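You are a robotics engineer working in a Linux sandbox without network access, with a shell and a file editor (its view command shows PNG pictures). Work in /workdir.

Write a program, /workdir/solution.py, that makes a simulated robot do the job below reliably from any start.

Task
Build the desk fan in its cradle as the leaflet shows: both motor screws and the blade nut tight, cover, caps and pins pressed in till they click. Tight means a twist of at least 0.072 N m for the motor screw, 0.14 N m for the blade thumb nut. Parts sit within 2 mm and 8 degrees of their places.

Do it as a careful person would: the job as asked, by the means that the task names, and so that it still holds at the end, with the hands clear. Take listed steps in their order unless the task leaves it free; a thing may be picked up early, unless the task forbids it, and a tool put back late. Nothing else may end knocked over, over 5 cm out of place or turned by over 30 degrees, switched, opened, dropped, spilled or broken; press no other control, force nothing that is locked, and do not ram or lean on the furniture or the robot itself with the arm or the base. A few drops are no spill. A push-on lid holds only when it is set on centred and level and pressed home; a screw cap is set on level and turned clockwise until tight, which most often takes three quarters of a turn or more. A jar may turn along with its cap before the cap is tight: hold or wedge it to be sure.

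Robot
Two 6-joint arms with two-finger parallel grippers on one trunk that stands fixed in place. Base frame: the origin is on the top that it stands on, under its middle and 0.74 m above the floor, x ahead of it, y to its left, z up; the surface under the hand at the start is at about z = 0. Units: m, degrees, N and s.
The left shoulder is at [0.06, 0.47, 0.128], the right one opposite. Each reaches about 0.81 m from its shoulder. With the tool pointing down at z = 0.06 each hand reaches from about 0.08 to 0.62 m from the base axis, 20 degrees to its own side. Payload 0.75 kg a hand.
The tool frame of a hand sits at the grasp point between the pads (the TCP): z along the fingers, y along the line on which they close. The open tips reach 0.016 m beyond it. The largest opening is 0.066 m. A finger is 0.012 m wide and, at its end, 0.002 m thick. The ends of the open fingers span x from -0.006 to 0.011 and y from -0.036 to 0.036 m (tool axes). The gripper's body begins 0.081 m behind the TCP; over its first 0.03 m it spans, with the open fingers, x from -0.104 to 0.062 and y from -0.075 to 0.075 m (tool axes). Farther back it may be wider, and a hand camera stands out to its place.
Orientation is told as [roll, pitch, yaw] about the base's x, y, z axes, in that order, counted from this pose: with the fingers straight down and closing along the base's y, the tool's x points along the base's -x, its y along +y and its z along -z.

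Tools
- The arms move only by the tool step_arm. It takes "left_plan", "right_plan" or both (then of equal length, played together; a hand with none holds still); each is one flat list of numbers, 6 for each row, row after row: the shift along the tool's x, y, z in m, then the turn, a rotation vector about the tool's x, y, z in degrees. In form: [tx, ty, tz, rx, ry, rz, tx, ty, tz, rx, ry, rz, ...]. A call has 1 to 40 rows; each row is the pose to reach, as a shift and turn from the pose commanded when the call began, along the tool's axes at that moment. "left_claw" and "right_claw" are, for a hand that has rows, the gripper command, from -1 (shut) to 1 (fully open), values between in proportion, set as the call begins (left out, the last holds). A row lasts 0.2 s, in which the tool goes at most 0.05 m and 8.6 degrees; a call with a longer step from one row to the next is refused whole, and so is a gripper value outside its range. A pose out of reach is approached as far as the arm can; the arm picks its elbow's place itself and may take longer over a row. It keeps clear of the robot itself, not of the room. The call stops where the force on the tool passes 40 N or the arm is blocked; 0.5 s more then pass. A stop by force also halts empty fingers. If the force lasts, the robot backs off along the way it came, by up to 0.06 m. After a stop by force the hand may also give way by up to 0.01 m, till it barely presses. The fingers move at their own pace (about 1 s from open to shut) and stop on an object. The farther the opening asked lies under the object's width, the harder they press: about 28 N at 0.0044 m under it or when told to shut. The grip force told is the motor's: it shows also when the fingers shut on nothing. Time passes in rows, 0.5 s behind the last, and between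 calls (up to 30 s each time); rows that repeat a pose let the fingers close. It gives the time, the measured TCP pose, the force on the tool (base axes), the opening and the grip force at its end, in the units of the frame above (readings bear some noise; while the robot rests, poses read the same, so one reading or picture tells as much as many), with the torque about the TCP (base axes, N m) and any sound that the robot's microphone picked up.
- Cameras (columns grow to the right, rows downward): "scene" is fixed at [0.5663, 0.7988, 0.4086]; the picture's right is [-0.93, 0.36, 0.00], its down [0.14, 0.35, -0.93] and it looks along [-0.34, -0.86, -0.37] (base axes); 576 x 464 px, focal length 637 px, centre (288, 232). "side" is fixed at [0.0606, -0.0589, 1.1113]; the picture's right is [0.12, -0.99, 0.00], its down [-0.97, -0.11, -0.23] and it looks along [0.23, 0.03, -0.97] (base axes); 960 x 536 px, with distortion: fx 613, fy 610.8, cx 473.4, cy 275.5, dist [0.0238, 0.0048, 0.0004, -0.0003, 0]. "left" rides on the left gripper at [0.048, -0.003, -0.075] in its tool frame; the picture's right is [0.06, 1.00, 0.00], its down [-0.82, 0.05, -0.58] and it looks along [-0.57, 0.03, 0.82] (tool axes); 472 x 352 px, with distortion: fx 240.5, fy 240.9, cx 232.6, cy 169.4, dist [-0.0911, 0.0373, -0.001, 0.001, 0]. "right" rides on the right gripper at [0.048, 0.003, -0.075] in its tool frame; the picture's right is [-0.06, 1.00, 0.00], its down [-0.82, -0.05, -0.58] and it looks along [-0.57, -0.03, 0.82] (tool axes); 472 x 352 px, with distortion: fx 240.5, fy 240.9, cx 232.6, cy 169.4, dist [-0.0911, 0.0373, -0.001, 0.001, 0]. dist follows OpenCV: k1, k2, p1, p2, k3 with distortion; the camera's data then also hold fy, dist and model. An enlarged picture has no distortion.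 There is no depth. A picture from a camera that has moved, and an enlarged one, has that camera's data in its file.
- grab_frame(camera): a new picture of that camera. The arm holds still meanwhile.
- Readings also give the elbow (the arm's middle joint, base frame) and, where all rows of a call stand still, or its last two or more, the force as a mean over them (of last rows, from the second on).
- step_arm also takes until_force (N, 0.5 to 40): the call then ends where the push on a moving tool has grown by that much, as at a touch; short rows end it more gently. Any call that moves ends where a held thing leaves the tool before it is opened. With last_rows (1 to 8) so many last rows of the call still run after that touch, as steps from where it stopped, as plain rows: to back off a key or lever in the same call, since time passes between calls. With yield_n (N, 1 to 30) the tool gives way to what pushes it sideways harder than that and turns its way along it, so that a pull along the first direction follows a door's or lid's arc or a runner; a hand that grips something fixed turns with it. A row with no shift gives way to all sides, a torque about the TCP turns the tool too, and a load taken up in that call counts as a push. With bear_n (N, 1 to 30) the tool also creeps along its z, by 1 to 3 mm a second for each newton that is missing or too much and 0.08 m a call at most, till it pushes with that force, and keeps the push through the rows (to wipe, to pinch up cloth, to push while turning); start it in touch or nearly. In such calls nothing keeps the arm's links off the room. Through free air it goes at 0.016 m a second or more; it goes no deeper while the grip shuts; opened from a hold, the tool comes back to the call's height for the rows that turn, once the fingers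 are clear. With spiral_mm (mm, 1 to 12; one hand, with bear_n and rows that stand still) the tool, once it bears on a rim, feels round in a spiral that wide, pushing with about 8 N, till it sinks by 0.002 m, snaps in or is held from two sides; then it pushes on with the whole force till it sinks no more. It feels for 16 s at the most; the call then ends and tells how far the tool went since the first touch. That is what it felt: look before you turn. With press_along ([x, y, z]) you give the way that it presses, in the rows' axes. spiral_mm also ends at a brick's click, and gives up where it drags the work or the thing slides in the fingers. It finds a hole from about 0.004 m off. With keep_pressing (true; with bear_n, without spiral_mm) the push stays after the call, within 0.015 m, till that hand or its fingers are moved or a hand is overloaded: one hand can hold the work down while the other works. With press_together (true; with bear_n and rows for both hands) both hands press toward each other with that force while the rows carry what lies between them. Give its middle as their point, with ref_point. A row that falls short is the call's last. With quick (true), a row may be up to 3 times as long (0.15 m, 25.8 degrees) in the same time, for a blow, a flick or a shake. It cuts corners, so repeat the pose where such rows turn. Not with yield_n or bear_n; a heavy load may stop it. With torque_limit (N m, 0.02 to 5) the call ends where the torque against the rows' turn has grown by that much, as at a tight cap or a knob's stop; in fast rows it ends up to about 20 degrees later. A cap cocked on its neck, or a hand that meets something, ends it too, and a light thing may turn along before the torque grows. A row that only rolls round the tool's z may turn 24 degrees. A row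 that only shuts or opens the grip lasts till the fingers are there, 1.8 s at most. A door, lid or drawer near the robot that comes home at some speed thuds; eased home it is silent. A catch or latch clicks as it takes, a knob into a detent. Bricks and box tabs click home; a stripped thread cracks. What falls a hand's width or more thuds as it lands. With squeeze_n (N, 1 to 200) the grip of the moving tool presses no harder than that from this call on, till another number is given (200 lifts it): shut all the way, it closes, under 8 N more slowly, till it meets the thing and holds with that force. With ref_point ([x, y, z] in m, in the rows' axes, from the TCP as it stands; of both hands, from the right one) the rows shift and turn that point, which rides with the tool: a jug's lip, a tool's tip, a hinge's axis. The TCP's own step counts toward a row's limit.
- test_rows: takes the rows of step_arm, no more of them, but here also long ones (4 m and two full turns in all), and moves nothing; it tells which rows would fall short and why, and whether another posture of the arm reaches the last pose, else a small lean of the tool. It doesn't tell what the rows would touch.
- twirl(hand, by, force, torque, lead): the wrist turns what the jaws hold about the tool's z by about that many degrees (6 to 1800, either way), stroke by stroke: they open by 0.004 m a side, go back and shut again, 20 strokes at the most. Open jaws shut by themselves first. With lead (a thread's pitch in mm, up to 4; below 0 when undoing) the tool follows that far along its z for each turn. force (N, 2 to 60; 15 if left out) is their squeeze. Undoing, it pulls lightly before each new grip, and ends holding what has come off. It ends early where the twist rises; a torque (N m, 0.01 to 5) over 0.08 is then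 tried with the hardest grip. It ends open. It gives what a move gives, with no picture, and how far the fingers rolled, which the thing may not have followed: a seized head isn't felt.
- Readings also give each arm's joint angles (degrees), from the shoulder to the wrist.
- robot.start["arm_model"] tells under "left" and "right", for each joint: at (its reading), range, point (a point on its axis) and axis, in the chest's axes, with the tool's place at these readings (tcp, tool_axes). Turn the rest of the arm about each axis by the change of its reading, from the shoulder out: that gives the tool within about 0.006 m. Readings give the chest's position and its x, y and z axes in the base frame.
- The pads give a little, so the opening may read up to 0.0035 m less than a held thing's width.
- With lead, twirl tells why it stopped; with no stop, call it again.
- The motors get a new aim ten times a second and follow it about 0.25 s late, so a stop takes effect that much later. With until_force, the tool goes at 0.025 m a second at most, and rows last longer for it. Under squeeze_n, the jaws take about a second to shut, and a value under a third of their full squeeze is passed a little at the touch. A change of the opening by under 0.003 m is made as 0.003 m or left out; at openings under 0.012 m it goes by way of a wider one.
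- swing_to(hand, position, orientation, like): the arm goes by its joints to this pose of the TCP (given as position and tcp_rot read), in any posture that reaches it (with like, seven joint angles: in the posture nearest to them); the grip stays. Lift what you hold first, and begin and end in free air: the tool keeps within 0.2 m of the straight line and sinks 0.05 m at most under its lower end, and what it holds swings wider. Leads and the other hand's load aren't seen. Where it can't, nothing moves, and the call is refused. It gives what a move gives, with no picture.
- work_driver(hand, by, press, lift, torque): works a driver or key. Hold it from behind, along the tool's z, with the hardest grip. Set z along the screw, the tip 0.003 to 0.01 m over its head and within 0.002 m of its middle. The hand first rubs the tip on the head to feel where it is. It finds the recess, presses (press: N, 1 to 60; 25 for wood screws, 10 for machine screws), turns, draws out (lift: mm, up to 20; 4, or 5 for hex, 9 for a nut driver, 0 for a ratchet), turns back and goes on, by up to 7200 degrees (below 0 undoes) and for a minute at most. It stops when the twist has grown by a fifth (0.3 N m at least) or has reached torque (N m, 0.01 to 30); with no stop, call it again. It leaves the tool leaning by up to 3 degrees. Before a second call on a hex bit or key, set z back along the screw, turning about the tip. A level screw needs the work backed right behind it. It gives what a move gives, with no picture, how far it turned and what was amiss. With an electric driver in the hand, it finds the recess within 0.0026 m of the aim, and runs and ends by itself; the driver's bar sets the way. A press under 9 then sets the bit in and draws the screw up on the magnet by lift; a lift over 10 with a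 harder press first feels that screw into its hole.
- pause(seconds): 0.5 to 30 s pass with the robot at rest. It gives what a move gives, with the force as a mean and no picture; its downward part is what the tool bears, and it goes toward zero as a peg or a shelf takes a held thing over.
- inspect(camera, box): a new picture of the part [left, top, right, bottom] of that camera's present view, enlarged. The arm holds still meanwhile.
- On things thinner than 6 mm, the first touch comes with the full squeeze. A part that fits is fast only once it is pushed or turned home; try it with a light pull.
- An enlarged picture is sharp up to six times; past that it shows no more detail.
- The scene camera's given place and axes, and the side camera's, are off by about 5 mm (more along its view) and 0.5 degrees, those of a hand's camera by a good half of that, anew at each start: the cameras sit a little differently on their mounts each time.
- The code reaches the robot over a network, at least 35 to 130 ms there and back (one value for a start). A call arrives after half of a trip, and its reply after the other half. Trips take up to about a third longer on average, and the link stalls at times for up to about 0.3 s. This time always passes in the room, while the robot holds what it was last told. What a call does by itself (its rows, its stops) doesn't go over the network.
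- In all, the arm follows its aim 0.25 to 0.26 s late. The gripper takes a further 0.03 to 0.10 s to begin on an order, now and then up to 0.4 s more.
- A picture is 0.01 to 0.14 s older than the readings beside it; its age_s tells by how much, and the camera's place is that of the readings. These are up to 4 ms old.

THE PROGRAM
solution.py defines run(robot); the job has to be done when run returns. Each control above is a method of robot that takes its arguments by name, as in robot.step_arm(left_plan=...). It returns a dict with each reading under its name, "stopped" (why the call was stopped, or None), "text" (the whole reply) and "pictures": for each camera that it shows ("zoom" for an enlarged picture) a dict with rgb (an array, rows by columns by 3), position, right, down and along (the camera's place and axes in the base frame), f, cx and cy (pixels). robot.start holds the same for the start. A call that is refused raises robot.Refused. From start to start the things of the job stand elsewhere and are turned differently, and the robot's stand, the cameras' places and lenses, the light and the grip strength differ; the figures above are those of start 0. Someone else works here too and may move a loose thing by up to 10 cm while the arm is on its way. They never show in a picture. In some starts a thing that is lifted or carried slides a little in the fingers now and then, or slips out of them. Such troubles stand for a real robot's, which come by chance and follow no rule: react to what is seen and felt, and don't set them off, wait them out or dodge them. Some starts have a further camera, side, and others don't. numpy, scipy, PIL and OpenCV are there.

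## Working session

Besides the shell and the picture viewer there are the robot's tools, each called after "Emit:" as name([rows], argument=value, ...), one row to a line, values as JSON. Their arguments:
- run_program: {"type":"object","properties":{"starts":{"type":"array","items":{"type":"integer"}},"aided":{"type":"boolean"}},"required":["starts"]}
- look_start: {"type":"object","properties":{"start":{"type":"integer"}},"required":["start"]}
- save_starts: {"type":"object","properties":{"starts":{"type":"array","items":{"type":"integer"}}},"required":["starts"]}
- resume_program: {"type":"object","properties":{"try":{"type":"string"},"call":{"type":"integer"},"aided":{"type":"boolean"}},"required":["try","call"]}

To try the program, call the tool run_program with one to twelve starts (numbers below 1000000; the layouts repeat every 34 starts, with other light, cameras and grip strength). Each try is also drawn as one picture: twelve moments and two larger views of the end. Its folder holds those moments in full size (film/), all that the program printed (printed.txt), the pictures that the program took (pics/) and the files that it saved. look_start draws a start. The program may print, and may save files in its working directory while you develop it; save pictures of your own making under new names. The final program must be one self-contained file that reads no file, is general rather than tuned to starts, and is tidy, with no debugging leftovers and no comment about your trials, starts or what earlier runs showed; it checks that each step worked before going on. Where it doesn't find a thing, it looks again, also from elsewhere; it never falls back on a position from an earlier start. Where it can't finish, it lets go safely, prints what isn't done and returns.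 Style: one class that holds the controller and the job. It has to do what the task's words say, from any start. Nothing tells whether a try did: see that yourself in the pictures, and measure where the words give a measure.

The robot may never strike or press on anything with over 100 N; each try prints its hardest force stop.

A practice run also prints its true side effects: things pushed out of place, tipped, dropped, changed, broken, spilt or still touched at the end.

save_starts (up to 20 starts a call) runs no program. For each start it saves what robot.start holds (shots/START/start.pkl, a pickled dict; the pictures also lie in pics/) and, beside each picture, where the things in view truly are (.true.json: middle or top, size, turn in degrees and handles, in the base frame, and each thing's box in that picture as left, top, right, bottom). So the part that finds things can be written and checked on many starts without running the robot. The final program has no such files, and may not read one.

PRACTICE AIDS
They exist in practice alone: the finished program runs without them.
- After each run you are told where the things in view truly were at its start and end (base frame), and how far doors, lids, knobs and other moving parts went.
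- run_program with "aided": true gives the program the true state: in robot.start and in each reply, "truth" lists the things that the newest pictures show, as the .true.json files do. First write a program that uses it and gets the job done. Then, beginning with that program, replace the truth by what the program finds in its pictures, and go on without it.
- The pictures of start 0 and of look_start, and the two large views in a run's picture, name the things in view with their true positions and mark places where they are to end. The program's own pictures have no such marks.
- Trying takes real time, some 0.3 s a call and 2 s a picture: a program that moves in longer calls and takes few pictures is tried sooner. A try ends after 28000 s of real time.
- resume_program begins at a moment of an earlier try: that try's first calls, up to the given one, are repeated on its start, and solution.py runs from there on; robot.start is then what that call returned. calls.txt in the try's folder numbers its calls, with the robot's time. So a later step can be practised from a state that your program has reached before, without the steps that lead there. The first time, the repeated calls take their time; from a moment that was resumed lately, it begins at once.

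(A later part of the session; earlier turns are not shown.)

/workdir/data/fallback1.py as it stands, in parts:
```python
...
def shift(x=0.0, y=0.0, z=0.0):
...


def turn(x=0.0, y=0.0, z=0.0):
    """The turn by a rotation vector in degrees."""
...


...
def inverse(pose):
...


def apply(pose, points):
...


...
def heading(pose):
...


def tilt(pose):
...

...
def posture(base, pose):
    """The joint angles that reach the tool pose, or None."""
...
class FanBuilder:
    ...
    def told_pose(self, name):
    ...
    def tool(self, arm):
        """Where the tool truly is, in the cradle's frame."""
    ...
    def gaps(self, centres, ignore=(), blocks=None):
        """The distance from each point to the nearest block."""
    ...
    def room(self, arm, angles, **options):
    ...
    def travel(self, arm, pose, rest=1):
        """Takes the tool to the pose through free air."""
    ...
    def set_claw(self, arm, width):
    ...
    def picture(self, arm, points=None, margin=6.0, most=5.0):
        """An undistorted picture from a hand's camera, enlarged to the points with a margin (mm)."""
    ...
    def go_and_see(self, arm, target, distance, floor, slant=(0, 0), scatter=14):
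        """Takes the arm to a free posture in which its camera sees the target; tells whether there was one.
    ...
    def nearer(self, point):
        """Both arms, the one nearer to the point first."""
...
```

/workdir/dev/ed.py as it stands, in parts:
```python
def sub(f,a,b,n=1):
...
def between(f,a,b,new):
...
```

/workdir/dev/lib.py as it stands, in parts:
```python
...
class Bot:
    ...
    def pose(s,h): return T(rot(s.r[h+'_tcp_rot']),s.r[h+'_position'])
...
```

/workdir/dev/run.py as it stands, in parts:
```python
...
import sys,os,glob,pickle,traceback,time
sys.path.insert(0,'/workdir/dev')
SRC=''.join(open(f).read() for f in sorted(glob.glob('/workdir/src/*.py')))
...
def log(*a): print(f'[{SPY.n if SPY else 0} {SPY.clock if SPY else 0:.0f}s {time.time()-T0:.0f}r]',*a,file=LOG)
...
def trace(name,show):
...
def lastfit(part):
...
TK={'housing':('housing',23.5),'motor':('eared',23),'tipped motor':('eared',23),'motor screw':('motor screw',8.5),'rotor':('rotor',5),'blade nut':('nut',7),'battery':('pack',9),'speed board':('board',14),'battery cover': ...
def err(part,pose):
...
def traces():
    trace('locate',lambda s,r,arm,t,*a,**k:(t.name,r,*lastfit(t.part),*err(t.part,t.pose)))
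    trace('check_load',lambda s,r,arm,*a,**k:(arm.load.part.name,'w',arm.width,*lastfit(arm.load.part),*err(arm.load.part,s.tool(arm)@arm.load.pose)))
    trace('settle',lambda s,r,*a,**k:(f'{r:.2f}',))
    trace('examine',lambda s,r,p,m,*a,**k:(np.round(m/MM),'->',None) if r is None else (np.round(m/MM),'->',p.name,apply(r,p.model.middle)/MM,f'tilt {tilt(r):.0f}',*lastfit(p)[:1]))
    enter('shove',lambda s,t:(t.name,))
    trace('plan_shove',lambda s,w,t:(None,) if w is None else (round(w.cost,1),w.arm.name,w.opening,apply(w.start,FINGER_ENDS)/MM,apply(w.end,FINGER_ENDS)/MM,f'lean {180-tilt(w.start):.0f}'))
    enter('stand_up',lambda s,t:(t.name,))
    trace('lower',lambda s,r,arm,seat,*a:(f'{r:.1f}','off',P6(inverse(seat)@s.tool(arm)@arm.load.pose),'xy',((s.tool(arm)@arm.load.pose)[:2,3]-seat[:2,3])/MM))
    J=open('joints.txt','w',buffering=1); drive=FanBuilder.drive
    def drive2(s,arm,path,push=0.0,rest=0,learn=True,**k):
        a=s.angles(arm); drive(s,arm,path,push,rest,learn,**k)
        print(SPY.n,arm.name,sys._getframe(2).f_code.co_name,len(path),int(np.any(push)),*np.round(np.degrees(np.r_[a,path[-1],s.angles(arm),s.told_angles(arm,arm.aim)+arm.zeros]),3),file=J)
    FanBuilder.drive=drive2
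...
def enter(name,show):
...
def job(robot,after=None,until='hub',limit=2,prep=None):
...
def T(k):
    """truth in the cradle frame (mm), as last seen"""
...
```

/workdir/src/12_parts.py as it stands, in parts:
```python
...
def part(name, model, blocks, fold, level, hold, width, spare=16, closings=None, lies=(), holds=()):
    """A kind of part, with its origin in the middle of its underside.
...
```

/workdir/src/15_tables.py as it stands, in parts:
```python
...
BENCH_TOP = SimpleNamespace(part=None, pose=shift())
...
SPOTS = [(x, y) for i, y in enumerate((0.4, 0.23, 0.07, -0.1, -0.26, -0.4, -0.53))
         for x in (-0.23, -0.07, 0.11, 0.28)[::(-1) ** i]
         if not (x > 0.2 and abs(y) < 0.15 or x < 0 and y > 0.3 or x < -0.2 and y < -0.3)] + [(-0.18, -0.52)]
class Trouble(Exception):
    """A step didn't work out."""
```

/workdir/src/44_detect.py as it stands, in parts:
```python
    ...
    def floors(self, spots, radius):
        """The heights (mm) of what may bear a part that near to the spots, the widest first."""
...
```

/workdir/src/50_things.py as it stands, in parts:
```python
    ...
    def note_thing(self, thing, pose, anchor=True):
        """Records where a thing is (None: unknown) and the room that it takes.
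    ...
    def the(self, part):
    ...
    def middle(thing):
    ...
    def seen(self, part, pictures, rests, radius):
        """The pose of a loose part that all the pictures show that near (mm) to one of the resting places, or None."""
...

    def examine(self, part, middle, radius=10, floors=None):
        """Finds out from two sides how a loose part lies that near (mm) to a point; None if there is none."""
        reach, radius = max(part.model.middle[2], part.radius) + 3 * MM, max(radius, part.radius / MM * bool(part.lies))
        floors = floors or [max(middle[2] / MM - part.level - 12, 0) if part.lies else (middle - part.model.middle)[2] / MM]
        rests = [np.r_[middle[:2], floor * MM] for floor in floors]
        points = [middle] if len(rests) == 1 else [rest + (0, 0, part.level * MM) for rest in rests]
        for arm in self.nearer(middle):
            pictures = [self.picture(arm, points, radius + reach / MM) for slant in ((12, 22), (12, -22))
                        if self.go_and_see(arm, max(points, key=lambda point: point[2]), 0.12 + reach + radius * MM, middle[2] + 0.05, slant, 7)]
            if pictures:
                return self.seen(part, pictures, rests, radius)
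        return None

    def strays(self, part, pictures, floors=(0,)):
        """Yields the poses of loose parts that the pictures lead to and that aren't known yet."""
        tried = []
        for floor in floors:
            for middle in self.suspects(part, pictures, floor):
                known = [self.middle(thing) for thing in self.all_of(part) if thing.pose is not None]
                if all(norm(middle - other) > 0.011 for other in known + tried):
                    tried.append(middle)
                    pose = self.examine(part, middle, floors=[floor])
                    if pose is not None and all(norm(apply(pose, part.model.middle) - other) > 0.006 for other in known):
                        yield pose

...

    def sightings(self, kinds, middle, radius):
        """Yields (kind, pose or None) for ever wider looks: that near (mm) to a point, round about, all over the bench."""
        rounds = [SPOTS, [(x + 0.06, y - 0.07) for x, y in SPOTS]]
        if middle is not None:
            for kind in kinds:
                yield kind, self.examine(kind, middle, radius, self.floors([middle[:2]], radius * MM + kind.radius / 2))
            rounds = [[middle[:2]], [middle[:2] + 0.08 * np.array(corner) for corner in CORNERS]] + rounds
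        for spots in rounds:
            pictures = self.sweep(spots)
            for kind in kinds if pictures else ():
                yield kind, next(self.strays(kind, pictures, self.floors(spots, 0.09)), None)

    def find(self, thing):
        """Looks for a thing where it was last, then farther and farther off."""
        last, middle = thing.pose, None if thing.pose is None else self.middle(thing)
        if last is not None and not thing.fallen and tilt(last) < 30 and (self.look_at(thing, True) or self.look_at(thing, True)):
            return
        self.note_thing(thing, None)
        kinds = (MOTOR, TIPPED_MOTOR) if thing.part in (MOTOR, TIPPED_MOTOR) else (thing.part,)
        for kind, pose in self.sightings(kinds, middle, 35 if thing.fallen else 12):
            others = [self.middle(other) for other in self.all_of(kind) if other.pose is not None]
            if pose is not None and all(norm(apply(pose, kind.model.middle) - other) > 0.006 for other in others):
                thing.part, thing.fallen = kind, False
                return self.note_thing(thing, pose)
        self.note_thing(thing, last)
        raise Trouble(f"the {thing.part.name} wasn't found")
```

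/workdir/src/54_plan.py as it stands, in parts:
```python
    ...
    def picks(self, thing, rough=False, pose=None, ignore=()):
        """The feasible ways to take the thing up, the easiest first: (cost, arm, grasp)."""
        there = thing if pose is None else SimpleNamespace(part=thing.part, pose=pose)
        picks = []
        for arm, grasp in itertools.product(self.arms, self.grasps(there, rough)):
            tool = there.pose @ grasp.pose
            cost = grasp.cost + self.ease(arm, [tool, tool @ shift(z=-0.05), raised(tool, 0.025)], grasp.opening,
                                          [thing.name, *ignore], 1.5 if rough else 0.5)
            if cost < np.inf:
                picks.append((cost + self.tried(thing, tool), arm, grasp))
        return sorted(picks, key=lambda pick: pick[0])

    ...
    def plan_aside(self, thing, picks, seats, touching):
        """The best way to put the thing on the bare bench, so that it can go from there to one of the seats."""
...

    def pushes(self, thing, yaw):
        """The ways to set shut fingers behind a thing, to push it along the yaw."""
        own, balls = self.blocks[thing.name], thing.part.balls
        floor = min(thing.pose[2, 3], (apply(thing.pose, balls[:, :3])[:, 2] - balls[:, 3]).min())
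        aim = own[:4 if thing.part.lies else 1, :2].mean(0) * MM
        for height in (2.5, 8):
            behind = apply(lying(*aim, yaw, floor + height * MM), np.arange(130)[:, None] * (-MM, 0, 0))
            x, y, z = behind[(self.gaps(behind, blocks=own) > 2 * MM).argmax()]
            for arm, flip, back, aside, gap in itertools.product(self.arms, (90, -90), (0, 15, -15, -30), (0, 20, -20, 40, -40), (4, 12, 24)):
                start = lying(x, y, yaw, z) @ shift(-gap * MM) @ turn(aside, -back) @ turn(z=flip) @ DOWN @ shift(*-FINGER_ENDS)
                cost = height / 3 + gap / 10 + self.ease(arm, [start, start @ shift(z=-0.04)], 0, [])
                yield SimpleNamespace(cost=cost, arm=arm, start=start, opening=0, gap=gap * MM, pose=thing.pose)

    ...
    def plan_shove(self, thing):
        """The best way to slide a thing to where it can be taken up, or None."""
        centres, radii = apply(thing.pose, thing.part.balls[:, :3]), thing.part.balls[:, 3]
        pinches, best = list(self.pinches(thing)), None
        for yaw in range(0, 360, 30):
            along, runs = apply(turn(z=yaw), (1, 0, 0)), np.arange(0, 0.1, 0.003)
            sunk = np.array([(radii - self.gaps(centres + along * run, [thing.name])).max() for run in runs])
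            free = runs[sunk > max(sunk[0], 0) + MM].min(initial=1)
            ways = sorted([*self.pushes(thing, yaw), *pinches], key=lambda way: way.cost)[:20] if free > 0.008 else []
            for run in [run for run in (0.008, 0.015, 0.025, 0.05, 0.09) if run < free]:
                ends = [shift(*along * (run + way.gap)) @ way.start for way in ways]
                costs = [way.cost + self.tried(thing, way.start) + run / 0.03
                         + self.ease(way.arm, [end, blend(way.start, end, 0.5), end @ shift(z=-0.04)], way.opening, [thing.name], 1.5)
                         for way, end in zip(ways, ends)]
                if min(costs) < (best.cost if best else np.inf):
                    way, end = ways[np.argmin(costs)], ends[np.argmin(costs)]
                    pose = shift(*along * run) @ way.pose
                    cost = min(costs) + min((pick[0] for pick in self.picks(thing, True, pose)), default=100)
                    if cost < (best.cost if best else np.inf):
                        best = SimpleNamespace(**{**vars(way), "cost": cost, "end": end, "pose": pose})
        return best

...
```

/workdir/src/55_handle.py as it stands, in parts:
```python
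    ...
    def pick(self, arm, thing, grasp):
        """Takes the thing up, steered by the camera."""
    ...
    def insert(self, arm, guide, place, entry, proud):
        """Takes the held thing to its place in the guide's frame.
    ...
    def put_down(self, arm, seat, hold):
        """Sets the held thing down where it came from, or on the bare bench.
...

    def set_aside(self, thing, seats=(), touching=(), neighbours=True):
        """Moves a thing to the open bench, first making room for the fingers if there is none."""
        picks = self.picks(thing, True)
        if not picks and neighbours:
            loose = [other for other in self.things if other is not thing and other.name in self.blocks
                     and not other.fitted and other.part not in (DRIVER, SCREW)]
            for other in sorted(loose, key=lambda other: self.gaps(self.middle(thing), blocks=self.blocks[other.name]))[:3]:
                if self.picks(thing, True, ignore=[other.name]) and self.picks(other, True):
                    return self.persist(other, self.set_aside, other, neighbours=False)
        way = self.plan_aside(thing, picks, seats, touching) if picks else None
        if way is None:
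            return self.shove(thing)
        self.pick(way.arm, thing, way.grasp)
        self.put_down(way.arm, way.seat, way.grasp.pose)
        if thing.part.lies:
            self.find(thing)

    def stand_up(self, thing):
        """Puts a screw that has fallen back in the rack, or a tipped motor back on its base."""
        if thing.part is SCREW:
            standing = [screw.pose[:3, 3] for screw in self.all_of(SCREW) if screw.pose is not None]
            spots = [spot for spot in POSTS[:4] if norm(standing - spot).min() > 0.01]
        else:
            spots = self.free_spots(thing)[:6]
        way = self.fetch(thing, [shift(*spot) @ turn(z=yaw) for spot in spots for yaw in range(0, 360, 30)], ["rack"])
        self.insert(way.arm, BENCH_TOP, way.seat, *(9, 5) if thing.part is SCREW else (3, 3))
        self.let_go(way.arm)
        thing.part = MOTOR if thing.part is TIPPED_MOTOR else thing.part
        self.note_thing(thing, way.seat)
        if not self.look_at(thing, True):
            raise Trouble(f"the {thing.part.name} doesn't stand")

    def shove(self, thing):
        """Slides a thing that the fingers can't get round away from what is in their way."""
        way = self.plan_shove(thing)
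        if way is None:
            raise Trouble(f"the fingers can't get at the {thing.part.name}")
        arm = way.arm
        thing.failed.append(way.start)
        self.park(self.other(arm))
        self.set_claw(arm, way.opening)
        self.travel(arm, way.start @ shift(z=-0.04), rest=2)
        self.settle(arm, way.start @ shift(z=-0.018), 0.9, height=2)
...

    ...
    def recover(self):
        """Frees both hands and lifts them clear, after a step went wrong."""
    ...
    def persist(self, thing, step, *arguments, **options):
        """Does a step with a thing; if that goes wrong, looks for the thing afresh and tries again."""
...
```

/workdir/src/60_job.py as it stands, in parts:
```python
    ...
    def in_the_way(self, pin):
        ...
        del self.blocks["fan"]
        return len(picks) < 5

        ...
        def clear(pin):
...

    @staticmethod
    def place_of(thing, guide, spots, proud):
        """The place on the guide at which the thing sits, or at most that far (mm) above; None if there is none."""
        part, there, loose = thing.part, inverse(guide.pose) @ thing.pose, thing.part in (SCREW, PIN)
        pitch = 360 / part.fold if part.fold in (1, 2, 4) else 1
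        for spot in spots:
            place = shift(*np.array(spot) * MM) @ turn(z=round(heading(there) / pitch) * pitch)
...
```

```bash
cd /workdir/dev; python3 - <<'E'
from ed import *
between('src/50_things.py','    def examine(self','    def strays(','''    def examine(self, part, spot, floors, radius=10):
        """Finds out from two sides how a loose part lies on one of the floors, that near (mm) to a spot; or None."""
        reach, radius = max(part.model.middle[2], part.radius) + 3 * MM, max(radius, part.radius / MM * bool(part.lies))
        rests = np.array([(*spot, floor * MM) for floor in sorted(floors)])
        points = rests + (0, 0, part.level * MM)
        for arm in self.nearer(spot):
            pictures = [self.picture(arm, points, radius + reach / MM) for slant in ((12, 22), (12, -22))
                        if self.go_and_see(arm, points[-1], 0.12 + reach + radius * MM, points[-1, 2] + 0.05, slant, 7)]
            if pictures:
                return self.seen(part, pictures, rests, radius)
        return None

''')
sub('src/50_things.py','self.examine(part, middle, floors=[floor])','self.examine(part, middle[:2], [floor])')
between('src/50_things.py','    def sightings(self','        for spots in rounds:','''    def sightings(self, kinds, spot, radius):
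        """Yields (kind, pose or None) for ever wider looks: that near (mm) to a spot, round about, all over the bench."""
        rounds = [SPOTS, [(x + 0.06, y - 0.07) for x, y in SPOTS]]
        if spot is not None:
            for kind in kinds:
                yield kind, self.examine(kind, spot, self.floors([spot], radius * MM + kind.radius / 2), radius)
            rounds = [[spot], spot + 0.08 * np.array(CORNERS)] + rounds
''')
sub('src/50_things.py','last, middle = thing.pose, None if thing.pose is None else self.middle(thing)','last, spot = thing.pose, None if thing.pose is None else self.middle(thing)[:2]')
sub('src/50_things.py','self.sightings(kinds, middle, 35','self.sightings(kinds, spot, 35')
sub('src/54_plan.py','[thing.name, *ignore], 1.5 if rough else 0.5)','[thing.name, *ignore], 3.5 if rough else 0.5)')
sub('src/54_plan.py','''            free = runs[sunk > max(sunk[0], 0) + MM].min(initial=1)
''','''            under = self.middle(thing) * (1, 1, 0) + (0, 0, max(self.floor_of(thing) - 9 * MM, 0)) + along * runs[:, None]
            borne = (self.gaps(under, [thing.name]) < 0) | (under[:, 2] == 0)
            free = runs[(sunk > max(sunk[0], 0) + MM) | (borne < borne[0])].min(initial=1)
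''')
sub('src/54_plan.py','''        own, balls = self.blocks[thing.name], thing.part.balls
        floor = min(thing.pose[2, 3], (apply(thing.pose, balls[:, :3])[:, 2] - balls[:, 3]).min())
''','''        own, floor = self.blocks[thing.name], self.floor_of(thing)
''')
sub('src/54_plan.py','''    def pushes(self''','''    @staticmethod
    def floor_of(thing):
        balls = thing.part.balls
        return min(thing.pose[2, 3], (apply(thing.pose, balls[:, :3])[:, 2] - balls[:, 3]).min())

    def pushes(self''')
between('src/55_handle.py','    def set_aside(self','    def stand_up(','''    def set_aside(self, thing, seats=(), touching=(), neighbours=True):
        """Moves a thing to the open bench, or else takes a step to make room for the fingers round it."""
        def cost(other, **options):
            return min((pick[0] for pick in self.picks(other, True, **options)), default=np.inf)

        own = cost(thing)
        loose = [other for other in self.things if other is not thing and other.name in self.blocks
                 and not other.fitted and other.part not in (DRIVER, SCREW) and own > AWKWARD and neighbours]
        for other in sorted(loose, key=lambda other: self.gaps(self.middle(thing), blocks=self.blocks[other.name]))[:3]:
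            if cost(thing, ignore=[other.name]) < own - 8 and cost(other) < own:
                return self.persist(other, self.set_aside, other, neighbours=False)
        way = self.plan_aside(thing, self.picks(thing, True), seats, touching) if own < np.inf else None
        slide = self.plan_shove(thing) if way is None or own > AWKWARD else None
        if slide and (way is None or slide.cost < own + 8):
            return self.shove(thing, slide)
        if way is None:
            raise Trouble(f"the fingers can't get at the {thing.part.name}")
        self.pick(way.arm, thing, way.grasp)
        self.put_down(way.arm, way.seat, way.grasp.pose)
        if thing.part.lies:
            self.find(thing)

''')
sub('src/55_handle.py','''    def shove(self, thing):
        """Slides a thing that the fingers can't get round away from what is in their way."""
        way = self.plan_shove(thing)
        if way is None:
            raise Trouble(f"the fingers can't get at the {thing.part.name}")
''','''    def shove(self, thing, way):
        """Slides a thing away from what is in the fingers' way."""
''')
sub('src/15_tables.py','RING = ','# The cost above which a grasp is taken only if there is no better way.\nAWKWARD = 22\nRING = ')
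sub('src/60_job.py','return len(picks) < 5','return sum(pick[0] < AWKWARD for pick in picks) < 5')
sub('dev/run.py',"enter('shove',lambda s,t:(t.name,))","enter('shove',lambda s,t,w:(t.name,))")
sub('dev/run.py',"trace('examine',lambda s,r,p,m,*a,**k:(np.round(m/MM),'->',None) if r is None else (np.round(m/MM),'->',p.name,apply(r,p.model.middle)/MM,f'tilt {tilt(r):.0f}',*lastfit(p)[:1]))",
"""LIKE=[]; lk=FanBuilder.likeness
    def lk2(s,*a):
        r=lk(s,*a); LIKE.append(r[0]); return r
    FanBuilder.likeness=lk2
    def like():
        m=max(LIKE,default=0); LIKE.clear(); return f'like {m:.2f}'
    trace('examine',lambda s,r,p,m,*a,**k:(np.round(np.array(m)/MM),a,like(),'->',None) if r is None else (np.round(np.array(m)/MM),a,like(),'->',p.name,apply(r,p.model.middle)/MM,f'tilt {tilt(r):.0f} yaw {heading(r):.0f}',*err(p,r)))""")
open('run.py','a').write('''
def drop_test(names,spread=25,seed=0,height=(0,25),centre=None):
    """lets go of each named part once over its place, as if it had slipped"""
    rng=np.random.default_rng(seed+(START or 0)); left=list(names); ins=FanBuilder.insert
    def ins2(s,arm,guide,place,entry,proud):
        load=arm.load
        if load.part.name in left and guide is not BENCH_TOP or load.part is HOUSING and 'housing' in left:
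            left.remove(load.part.name)
            for _ in range(50):
                off=rng.normal(0,spread,2)*MM; X=shift(*off,(entry+22+rng.uniform(*height))*MM)@guide.pose@place@turn(z=rng.normal(0,15))@inverse(load.pose)
                q=posture(arm.base,X)
                if q is not None and s.room(arm,q).min()>.008: break
            s.travel(arm,X,rest=1); s.set_claw(arm,min(arm.width+.012,.066)); s.robot.pause(seconds=1.5); s.picture(arm)
            log('DROPPED',load.part.name,apply(s.tool(arm)@load.pose,load.part.model.middle)/MM,'truth',T(TK[load.part.name][0])); s.set_claw(arm,0)
            raise Trouble('test drop of '+load.part.name)
        return ins(s,arm,guide,place,entry,proud)
    FanBuilder.insert=ins2
''')
E
cat > /workdir/solution.py <<'E'
import sys; sys.path.insert(0,'/workdir/dev'); from run import *; import run as R
def prep(b):
    t=b.the(BATTERY); t.fallen=True; b.note_thing(t,shift(-.03,-.06,0))
    for a in b.arms: a.aim=b.told_pose(a.name); a.adrift=True
    b.recover(); b.find(t)
@guarded
def run(robot):
    job(robot, after='nut', until='battery', limit=3, prep=prep)
E
../dev/lt 069_start13 "STOPPED.*left the\|isn.t held\|slipped" 3 3 2 | cut -c1-200;  grep -n "\[79[0-9] " ../runs/069_start13/log.txt | cut -c1-200
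```

```text
255:[791 1305s 747r] locate battery 6 True share 1.00 ex 0.90 n 155 moved [ 0.12  0.13 -0.11 -0.08 -0.04 -0.02] ERR [-0.1 -1.  -0.1]
256:[792 1306s 748r] settle 0.70
257:[793 1308s 748r] settle 0.70
258:[796 1310s 749r] check_load battery w 0.0363 share 0.94 ex 0.78 n 134 moved [ 1.14  0.22 -0.28 -0.18 -0.01  0.24] ERR [-1.4 -1.5 -0.6]
259:[796 1310s 749r] >> insert battery [ -28.68  -71.99   46.15   -0.03    0.47 -179.93]
260:[797 1316s 751r] STOPPED step_arm stopped in row 20 (right hand): the held thing left the tool; the commanded pose is now the measured one
261:[797 1316s 751r] TROUBLE stopped in row 20 (right hand): the held thing left the tool; the commanded pose is now the measured one
262:[797 1316s 751r] >> recover
263:[797 1316s 751r] >> find battery 6
264:[798 1316s 751r] anchor right False [-0.    0.2   0.15 -0.08 -0.04  0.02] [0.03, -0.03, 0.02]
```

Emit:
resume_program(try="069_start13", call=797, aided=true)

```text
start 13: the program ran to its end; ended at 1384 s after 34 calls; force stops 0; side effects: none; picture: runs/075_start13/film.png
truly, at the start (base frame, m): desk fan housing middle [0.227, 0.205, 0.024], turned -65.0 degrees; eared motor middle [0.523, 0.224, 0.023], turned 7.0 degrees; fan rotor middle [0.462, -0.426, 0.005], turned 71.0 degrees; battery pack middle [0.407, 0.28, 0.009], turned -71.0 degrees; speed board middle [0.068, -0.233, 0.014], turned 73.0 degrees; front guard middle [0.326, -0.242, 0.014], turned -175.0 degrees; motor screw middle [0.45, 0.015, 0.03], turned 0.0 degrees; push pin middle [0.288, -0.068, 0.013], turned -118.0 degrees; push pin middle [0.228, 0.034, 0.005], turned -16.0 degrees; push pin middle [0.314, 0.026, 0.013], turned -137.0 degrees; push pin middle [0.225, -0.079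, 0.005], turned -25.0 degrees; blade thumb nut middle [0.38, 0.14, 0.007], turned 111.0 degrees; battery cover middle [0.317, -0.43, 0.01], turned -112.0 degrees; speed wheel cap middle [0.257, -0.552, 0.007], turned -115.0 degrees; hub cap middle [0.191, -0.315, 0.005], turned 143.0 degrees; electric cross screwdriver middle [0.312, 0.379, 0.159], turned 0.0 degrees
truly, at the end (base frame, m): desk fan housing middle [0.317, -0.045, 0.032], turned 0.0 degrees; eared motor middle [0.316, -0.016, 0.034], turned 1.0 degrees; fan rotor middle [0.317, -0.015, 0.043], turned -136.0 degrees; battery pack middle [0.288, -0.117, 0.055], turned 0.0 degrees; speed board middle [0.068, -0.233, 0.014], turned 73.0 degrees; front guard middle [0.326, -0.242, 0.014], turned -175.0 degrees; motor screw middle [0.343, -0.016, 0.028], turned -150.0 degrees; motor screw middle [0.291, -0.016, 0.028], turned -165.0 degrees; push pin middle [0.161, -0.001, 0.005], turned -62.0 degrees; push pin middle [0.228, 0.034, 0.005], turned -16.0 degrees; push pin middle [0.132, 0.06, 0.005], turned -178.0 degrees; push pin middle [0.225, -0.079, 0.005], turned -25.0 degrees; blade thumb nut middle [0.316, -0.016, 0.055], turned -168.0 degrees; battery cover middle [0.317, -0.43, 0.01], turned -112.0 degrees; speed wheel cap middle [0.257, -0.552, 0.007], turned -115.0 degrees; hub cap middle [0.191, -0.315, 0.005], turned 143.0 degrees
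truly, parts that move: way bar (green end pushed in: it drives in; red: o slides from -5 (shut) to 5 (open) mm: 5 at the start, 5 to 5 on the way, 5 at the end; electric cross screwdriver shaft turns from 0 (shut) to 360 (open) degrees: 0 at the start, -4886 to 0 on the way, -4886 at the end
075_start13 last ck ['battery:795']
```

```bash
cd /workdir; wc -l src/*.py; ls runs | tail -5; cat solution.py; cat dev/run.py
```

```text
   142 src/00_head.py
    70 src/10_models.py
   161 src/12_parts.py
    54 src/15_tables.py
   313 src/20_robot.py
   192 src/30_vision.py
   108 src/40_look.py
    68 src/42_survey.py
   151 src/44_detect.py
   233 src/50_things.py
   168 src/54_plan.py
   237 src/55_handle.py
   281 src/60_job.py
  2178 total
071_start16
072_start16
073_start9
074_start14
075_start13
import sys; sys.path.insert(0,'/workdir/dev'); from run import *; import run as R
def prep(b):
    t=b.the(BATTERY); t.fallen=True; b.note_thing(t,shift(-.03,-.06,0))
    for a in b.arms: a.aim=b.told_pose(a.name); a.adrift=True
    b.recover(); b.find(t)
@guarded
def run(robot):
    job(robot, after='nut', until='battery', limit=3, prep=prep)
"""development runner: builds the program from src/, logs, checkpoints"""
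import sys,os,glob,pickle,traceback,time
sys.path.insert(0,'/workdir/dev')
SRC=''.join(open(f).read() for f in sorted(glob.glob('/workdir/src/*.py')))
open('fan_built.py','w').write(SRC) if os.getcwd().startswith('/workdir/runs') else None
import linecache; linecache.cache['fan']=(len(SRC),None,SRC.splitlines(True),'fan')
exec(compile(SRC,'fan','exec'),globals())
np.set_printoptions(precision=2,suppress=True,linewidth=160)
RUN=os.path.basename(os.getcwd()); START=int(RUN.split('start')[-1].split('_')[0]) if 'start' in RUN else None
LOG=open('log.txt','w',buffering=1) if START is not None else sys.stdout
T0=time.time()
class Spy:
    def __init__(s,robot): s.r=robot; s.n=0; s.start=robot.start; s.Refused=robot.Refused; s.clock=robot.start.get('clock',0); s.truth=robot.start.get('truth')
    def __getattr__(s,k):
        f=getattr(s.r,k)
        def g(**a):
            out=f(**a); s.n+=1; s.clock=out.get('clock',s.clock)
            if out.get('truth') is not None: s.truth=out['truth']
            if out.get('stopped'): log('STOPPED',k,out['stopped'])
            for l in out.get('text','').split('\n'):
                if 'sound' in l or 'heard' in l or 'short' in l: log('TEXT',l)
            return out
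        return g
SPY=None
def log(*a): print(f'[{SPY.n if SPY else 0} {SPY.clock if SPY else 0:.0f}s {time.time()-T0:.0f}r]',*a,file=LOG)
def checkpoint(b,name):
    b.note(b.robot.pause(seconds=.5))
    d={k:v for k,v in b.__dict__.items() if k!='robot'}
    pickle.dump((SPY.n,d),open(f'/workdir/ck/{START}_{name}.pkl','wb')); log('CHECKPOINT',name,SPY.n); print('ck',name,RUN,SPY.n)
def begin(robot,name=None):
    global SPY
    SPY=Spy(robot)
    if name is None: return FanBuilder(SPY)
    b=FanBuilder.__new__(FanBuilder); SPY.n,d=pickle.load(open(f'/workdir/ck/{START}_{name}.pkl','rb')); b.__dict__.update(d); b.robot=SPY; b.note(robot.start); return b
def guarded(fn):
    def run(robot):
        try: fn(robot)
        except Exception:
            t=traceback.format_exc(); log(t); print('\n'.join(l for l in t.split('\n') if not set(l)<=set(' ^~'))[-700:])
    return run
# ---- parts survive pickling by name; pictures and fits are recorded
PARTS={v.name:v for v in list(globals().values()) if isinstance(v,SimpleNamespace) and hasattr(v,'closings')}
MODELS={**{n:p.model for n,p in PARTS.items()},'cradle':CRADLE,'whirl':WHIRL}
class Pk(pickle.Pickler):
    def persistent_id(s,o):
        if isinstance(o,SimpleNamespace):
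            if hasattr(o,'closings'): return ('p',o.name)
            if hasattr(o,'relief'): return ('m',next(n for n,m in MODELS.items() if m is o))
class Un(pickle.Unpickler):
    def persistent_load(s,k): return PARTS.get(k[1]) if k[0]=='p' else MODELS.get(k[1])
def dump(o,f):
    with open(f,'wb') as h: Pk(h).dump(o)
def load(f): return Un(open(f,'rb')).load()
def checkpoint(b,name):
    b.note(b.robot.pause(seconds=.5))
    dump((SPY.n,{k:v for k,v in b.__dict__.items() if k!='robot'}),f'/workdir/ck/{START}_{name}.pkl'); log('CHECKPOINT',name,SPY.n); print('ck',name,RUN,SPY.n)
def begin(robot,name=None):
    global SPY
    SPY=Spy(robot); record()
    if name is None: return FanBuilder(SPY)
    b=FanBuilder.__new__(FanBuilder); SPY.n,d=load(f'/workdir/ck/{START}_{name}.pkl'); b.heard=[]; b.__dict__.update(d); [a.__dict__.setdefault('adrift',False) for a in b.arms]; [t.__dict__.update({'stuck':False,'since':0,'fallen':False,**t.__dict__}) for t in b.things]; b.robot=SPY; b.note(robot.start); b.note_stands(); b.blocks['spares']=np.array(BENCH['spares'],float); [b.note_thing(t,t.pose) for t in b.things[:2] if t.pose is not None]; return b
def P6(X): return step_of(X)/UNITS
def mname(m): return next((n for n,x in MODELS.items() if x is m),'?')
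RECENT=[]
def flush(keep=0):
    while len(RECENT)>keep:
        p=RECENT.pop(0); q=SimpleNamespace(**p.__dict__); q.image=cv2.imencode('.jpg',np.clip(p.image+.5,0,255).astype(np.uint8),[1,97,cv2.IMWRITE_JPEG_SAMPLING_FACTOR,cv2.IMWRITE_JPEG_SAMPLING_FACTOR_444])[1]; q.slopes=None
        dump(q,f'p/{p.n:04d}.pkl')
def record():
    os.makedirs('p',exist_ok=True); snap,fit=FanBuilder.snap,FanBuilder.fit
    def snap2(s,*a,**k):
        p=snap(s,*a,**k); p.n=SPY.n; p.fits={}; RECENT.append(p); flush(30); return p
    def fit2(s,model,pictures,guess,slack,reach,screens=(),prior=None,**k):
        r=fit(s,model,pictures,guess,slack,reach,screens,prior,**k); n=mname(model)
        for p in pictures:
            if hasattr(p,'fits') and (n not in p.fits or r.merit>p.fits[n][0].merit): p.fits[n]=(r,list(screens),guess if prior is None else prior)
        return r
    FanBuilder.snap,FanBuilder.fit=snap2,fit2
def trace(name,show):
    f=getattr(FanBuilder,name)
    def g(s,*a,**k):
        r=f(s,*a,**k); log(name,*show(s,r,*a,**k)); return r
    setattr(FanBuilder,name,g)
def lastfit(part):
    r=RECENT[-1].fits.get(part.name); return (f'share {r[0].share:.2f} ex {r[0].exact:.2f} n {r[0].count:.0f} moved',P6(inverse(r[2])@r[0].pose)) if r else ('nofit',)
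def guarded(fn):
    def run(robot):
        try: fn(robot)
        except Exception:
            t=traceback.format_exc(); log(t); print('\n'.join(l for l in t.split('\n') if not set(l)<=set(' ^~'))[-700:])
        flush()
    return run
def things_from_truth(b):
    from truths import truth
    K=dict(housing=HOUSING,eared=MOTOR,screw=SCREW,rotor=ROTOR,nut=NUT,pack=BATTERY,board=BOARD,cover=COVER,wheel=WHEEL,guard=GUARD,pin=PIN,hub=HUB); b.things=b.things[:1]
    for t in truth(START)[0]:
        P=next((p for k,p in K.items() if k in t['name'] and 'driver' not in t['name']),None)
        if P is PIN: b.add_thing(P,lying(*t['w'][:2],t['yaw'],t['w'][2])@turn(y=80)@shift(z=-.016))
        elif P: b.add_thing(P,lying(*t['w'][:2],t['yaw']+180*(P is ROTOR),.021*(P is SCREW)))
TK={'housing':('housing',23.5),'motor':('eared',23),'tipped motor':('eared',23),'motor screw':('motor screw',8.5),'rotor':('rotor',5),'blade nut':('nut',7),'battery':('pack',9),'speed board':('board',14),'battery cover':('cover',9.5),'speed wheel cap':('wheel',6.5),'front guard':('guard',14),'push pin':('pin',16),'hub cap':('hub',5.5)}
def err(part,pose):
    if not SPY.truth or part.name not in TK: return ()
    k,z=TK[part.name]; m=apply(pose,(0,0,z*MM))/MM; c=[np.array(t[1]) for t in T(k)]
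    return ('ERR',np.round(m-min(c,key=lambda c:norm(c-m)),1)) if c else ()
def traces():
    trace('locate',lambda s,r,arm,t,*a,**k:(t.name,r,*lastfit(t.part),*err(t.part,t.pose)))
    trace('check_load',lambda s,r,arm,*a,**k:(arm.load.part.name,'w',arm.width,*lastfit(arm.load.part),*err(arm.load.part,s.tool(arm)@arm.load.pose)))
    trace('settle',lambda s,r,*a,**k:(f'{r:.2f}',))
    LIKE=[]; lk=FanBuilder.likeness
    def lk2(s,*a):
        r=lk(s,*a); LIKE.append(r[0]); return r
    FanBuilder.likeness=lk2
    def like():
        m=max(LIKE,default=0); LIKE.clear(); return f'like {m:.2f}'
    trace('examine',lambda s,r,p,m,*a,**k:(np.round(np.array(m)/MM),a,like(),'->',None) if r is None else (np.round(np.array(m)/MM),a,like(),'->',p.name,apply(r,p.model.middle)/MM,f'tilt {tilt(r):.0f} yaw {heading(r):.0f}',*err(p,r)))
    enter('shove',lambda s,t,w:(t.name,))
    trace('plan_shove',lambda s,w,t:(None,) if w is None else (round(w.cost,1),w.arm.name,w.opening,apply(w.start,FINGER_ENDS)/MM,apply(w.end,FINGER_ENDS)/MM,f'lean {180-tilt(w.start):.0f}'))
    enter('stand_up',lambda s,t:(t.name,))
    trace('lower',lambda s,r,arm,seat,*a:(f'{r:.1f}','off',P6(inverse(seat)@s.tool(arm)@arm.load.pose),'xy',((s.tool(arm)@arm.load.pose)[:2,3]-seat[:2,3])/MM))
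    J=open('joints.txt','w',buffering=1); drive=FanBuilder.drive
    def drive2(s,arm,path,push=0.0,rest=0,learn=True,**k):
        a=s.angles(arm); drive(s,arm,path,push,rest,learn,**k)
        print(SPY.n,arm.name,sys._getframe(2).f_code.co_name,len(path),int(np.any(push)),*np.round(np.degrees(np.r_[a,path[-1],s.angles(arm),s.told_angles(arm,arm.aim)+arm.zeros]),3),file=J)
    FanBuilder.drive=drive2
    trace('thumb',lambda s,r,t,*a,**k:(t.name,r))
    trace('detect',lambda s,r,p,*a,**k:(p.name,None if r is None else P6(r)))
    trace('roll',lambda s,r,arm,a,*x,**k:(f'{a:.0f} trail {r:.2f} j6 {np.degrees(arm.read[5]):.1f}',s.reply[arm.name+'_wrist_torque'],arm.width))
    trace('anchor',lambda s,r,arm:(arm.name,arm.adrift,np.degrees(arm.read-s.told_angles(arm,arm.aim)),s.reply[arm.name+'_wrist_torque']))
    trace('tighten',lambda s,r,*a,**k:(r,))
    enter('pick',lambda s,arm,t,g:(t.name,arm.name,'rough' if g.rough else '',f'lean {180-tilt(t.pose@g.pose):.0f} at',P6(t.pose)[:3]))
    enter('insert',lambda s,arm,g,p,*a:(arm.load.part.name,P6(g.pose@p)))
    enter('set_aside',lambda s,t,*a,**k:(t.name,))
    enter('find',lambda s,t,*a,**k:(t.name,))
    enter('recover',lambda s:())
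    press=FanBuilder.press
    def press2(s,*a,**k):
        hs=[]
        try:
            for h in press(s,*a,**k): hs.append(round(float(h),1)); yield h
        finally: log('press',hs)
    FanBuilder.press=press2
    init=Trouble.__init__
    def init2(s,*a): log('TROUBLE',*a); init(s,*a)
    Trouble.__init__=init2
def enter(name,show):
    f=getattr(FanBuilder,name)
    def g(s,*a,**k):
        log('>>',name,*show(s,*a,**k)); return f(s,*a,**k)
    setattr(FanBuilder,name,g)
KEYS='cal survey clear housing motor screws tight rotor nut battery board cover wheel guard pins hub'.split()
class Abort(Exception): pass
def job(robot,after=None,until='hub',limit=2,prep=None):
    b=begin(robot,after); traces(); cks=[]; count=[0]; rec=FanBuilder.recover
    def rec2(s):
        count[0]+=1
        if count[0]>limit: raise Abort()
        return rec(s)
    FanBuilder.recover=rec2
    if prep: prep(b)
    try:
        for key,(name,step) in list(zip(KEYS,b.steps().items()))[KEYS.index(after)+1 if after else 0:KEYS.index(until)+1]:
            log('=====',name); step()
            b.note(b.robot.pause(seconds=.5)); dump((SPY.n,{k:v for k,v in b.__dict__.items() if k!='robot'}),f'/workdir/ck/{START}_{key}.pkl')
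            log('CHECKPOINT',key,SPY.n); cks.append(f'{key}:{SPY.n}')
            open('/workdir/ck/index.txt','a').write(f'{START} {key} {RUN} {SPY.n}\n')
        if until=='hub':
            for arm in b.arms: b.park(arm)
    except Abort: print('ABORT')
    finally: print(RUN,'last ck',cks[-1:] )
    return b
def tr(k): return [(t['centre'],t['yaw'],t['tilt']) for t in SPY.truth or () if k in t['name']]
def claw_trace():
    f=FanBuilder.set_claw
    def g(s,arm,width,**k):
        a=s.tool(arm); f(s,arm,width,**k); log('claw',arm.name,f'{width/MM:.1f} -> {arm.width/MM:.1f} F',s.reply[arm.name+'_finger_force'],'ends',apply(a,FINGER_ENDS)/MM,'then',P6(inverse(a)@s.tool(arm))[:3])
    FanBuilder.set_claw=g
def T(k):
    """truth in the cradle frame (mm), as last seen"""
    from truths import truth
    off=truth(START)[1]
    return [(t['name'],np.round((np.array(t['centre'])-off)/MM,1).tolist(),t['yaw'],t['tilt']) for t in SPY.truth or () if k in t['name']]
def peek(b,arm,thing,*keys):
    b.picture(arm,[thing.pose[:3,3]],45); log('PEEK',thing.name,P6(thing.pose),*[T(k) for k in keys])

def drop_test(names,spread=25,seed=0,height=(0,25),centre=None):
    """lets go of each named part once over its place, as if it had slipped"""
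    rng=np.random.default_rng(seed+(START or 0)); left=list(names); ins=FanBuilder.insert
    def ins2(s,arm,guide,place,entry,proud):
        load=arm.load
        if load.part.name in left and guide is not BENCH_TOP or load.part is HOUSING and 'housing' in left:
            left.remove(load.part.name)
            for _ in range(50):
                off=rng.normal(0,spread,2)*MM; X=shift(*off,(entry+22+rng.uniform(*height))*MM)@guide.pose@place@turn(z=rng.normal(0,15))@inverse(load.pose)
                q=posture(arm.base,X)
                if q is not None and s.room(arm,q).min()>.008: break
            s.travel(arm,X,rest=1); s.set_claw(arm,min(arm.width+.012,.066)); s.robot.pause(seconds=1.5); s.picture(arm)
            log('DROPPED',load.part.name,apply(s.tool(arm)@load.pose,load.part.model.middle)/MM,'truth',T(TK[load.part.name][0])); s.set_claw(arm,0)
            raise Trouble('test drop of '+load.part.name)
        return ins(s,arm,guide,place,entry,proud)
    FanBuilder.insert=ins2
```

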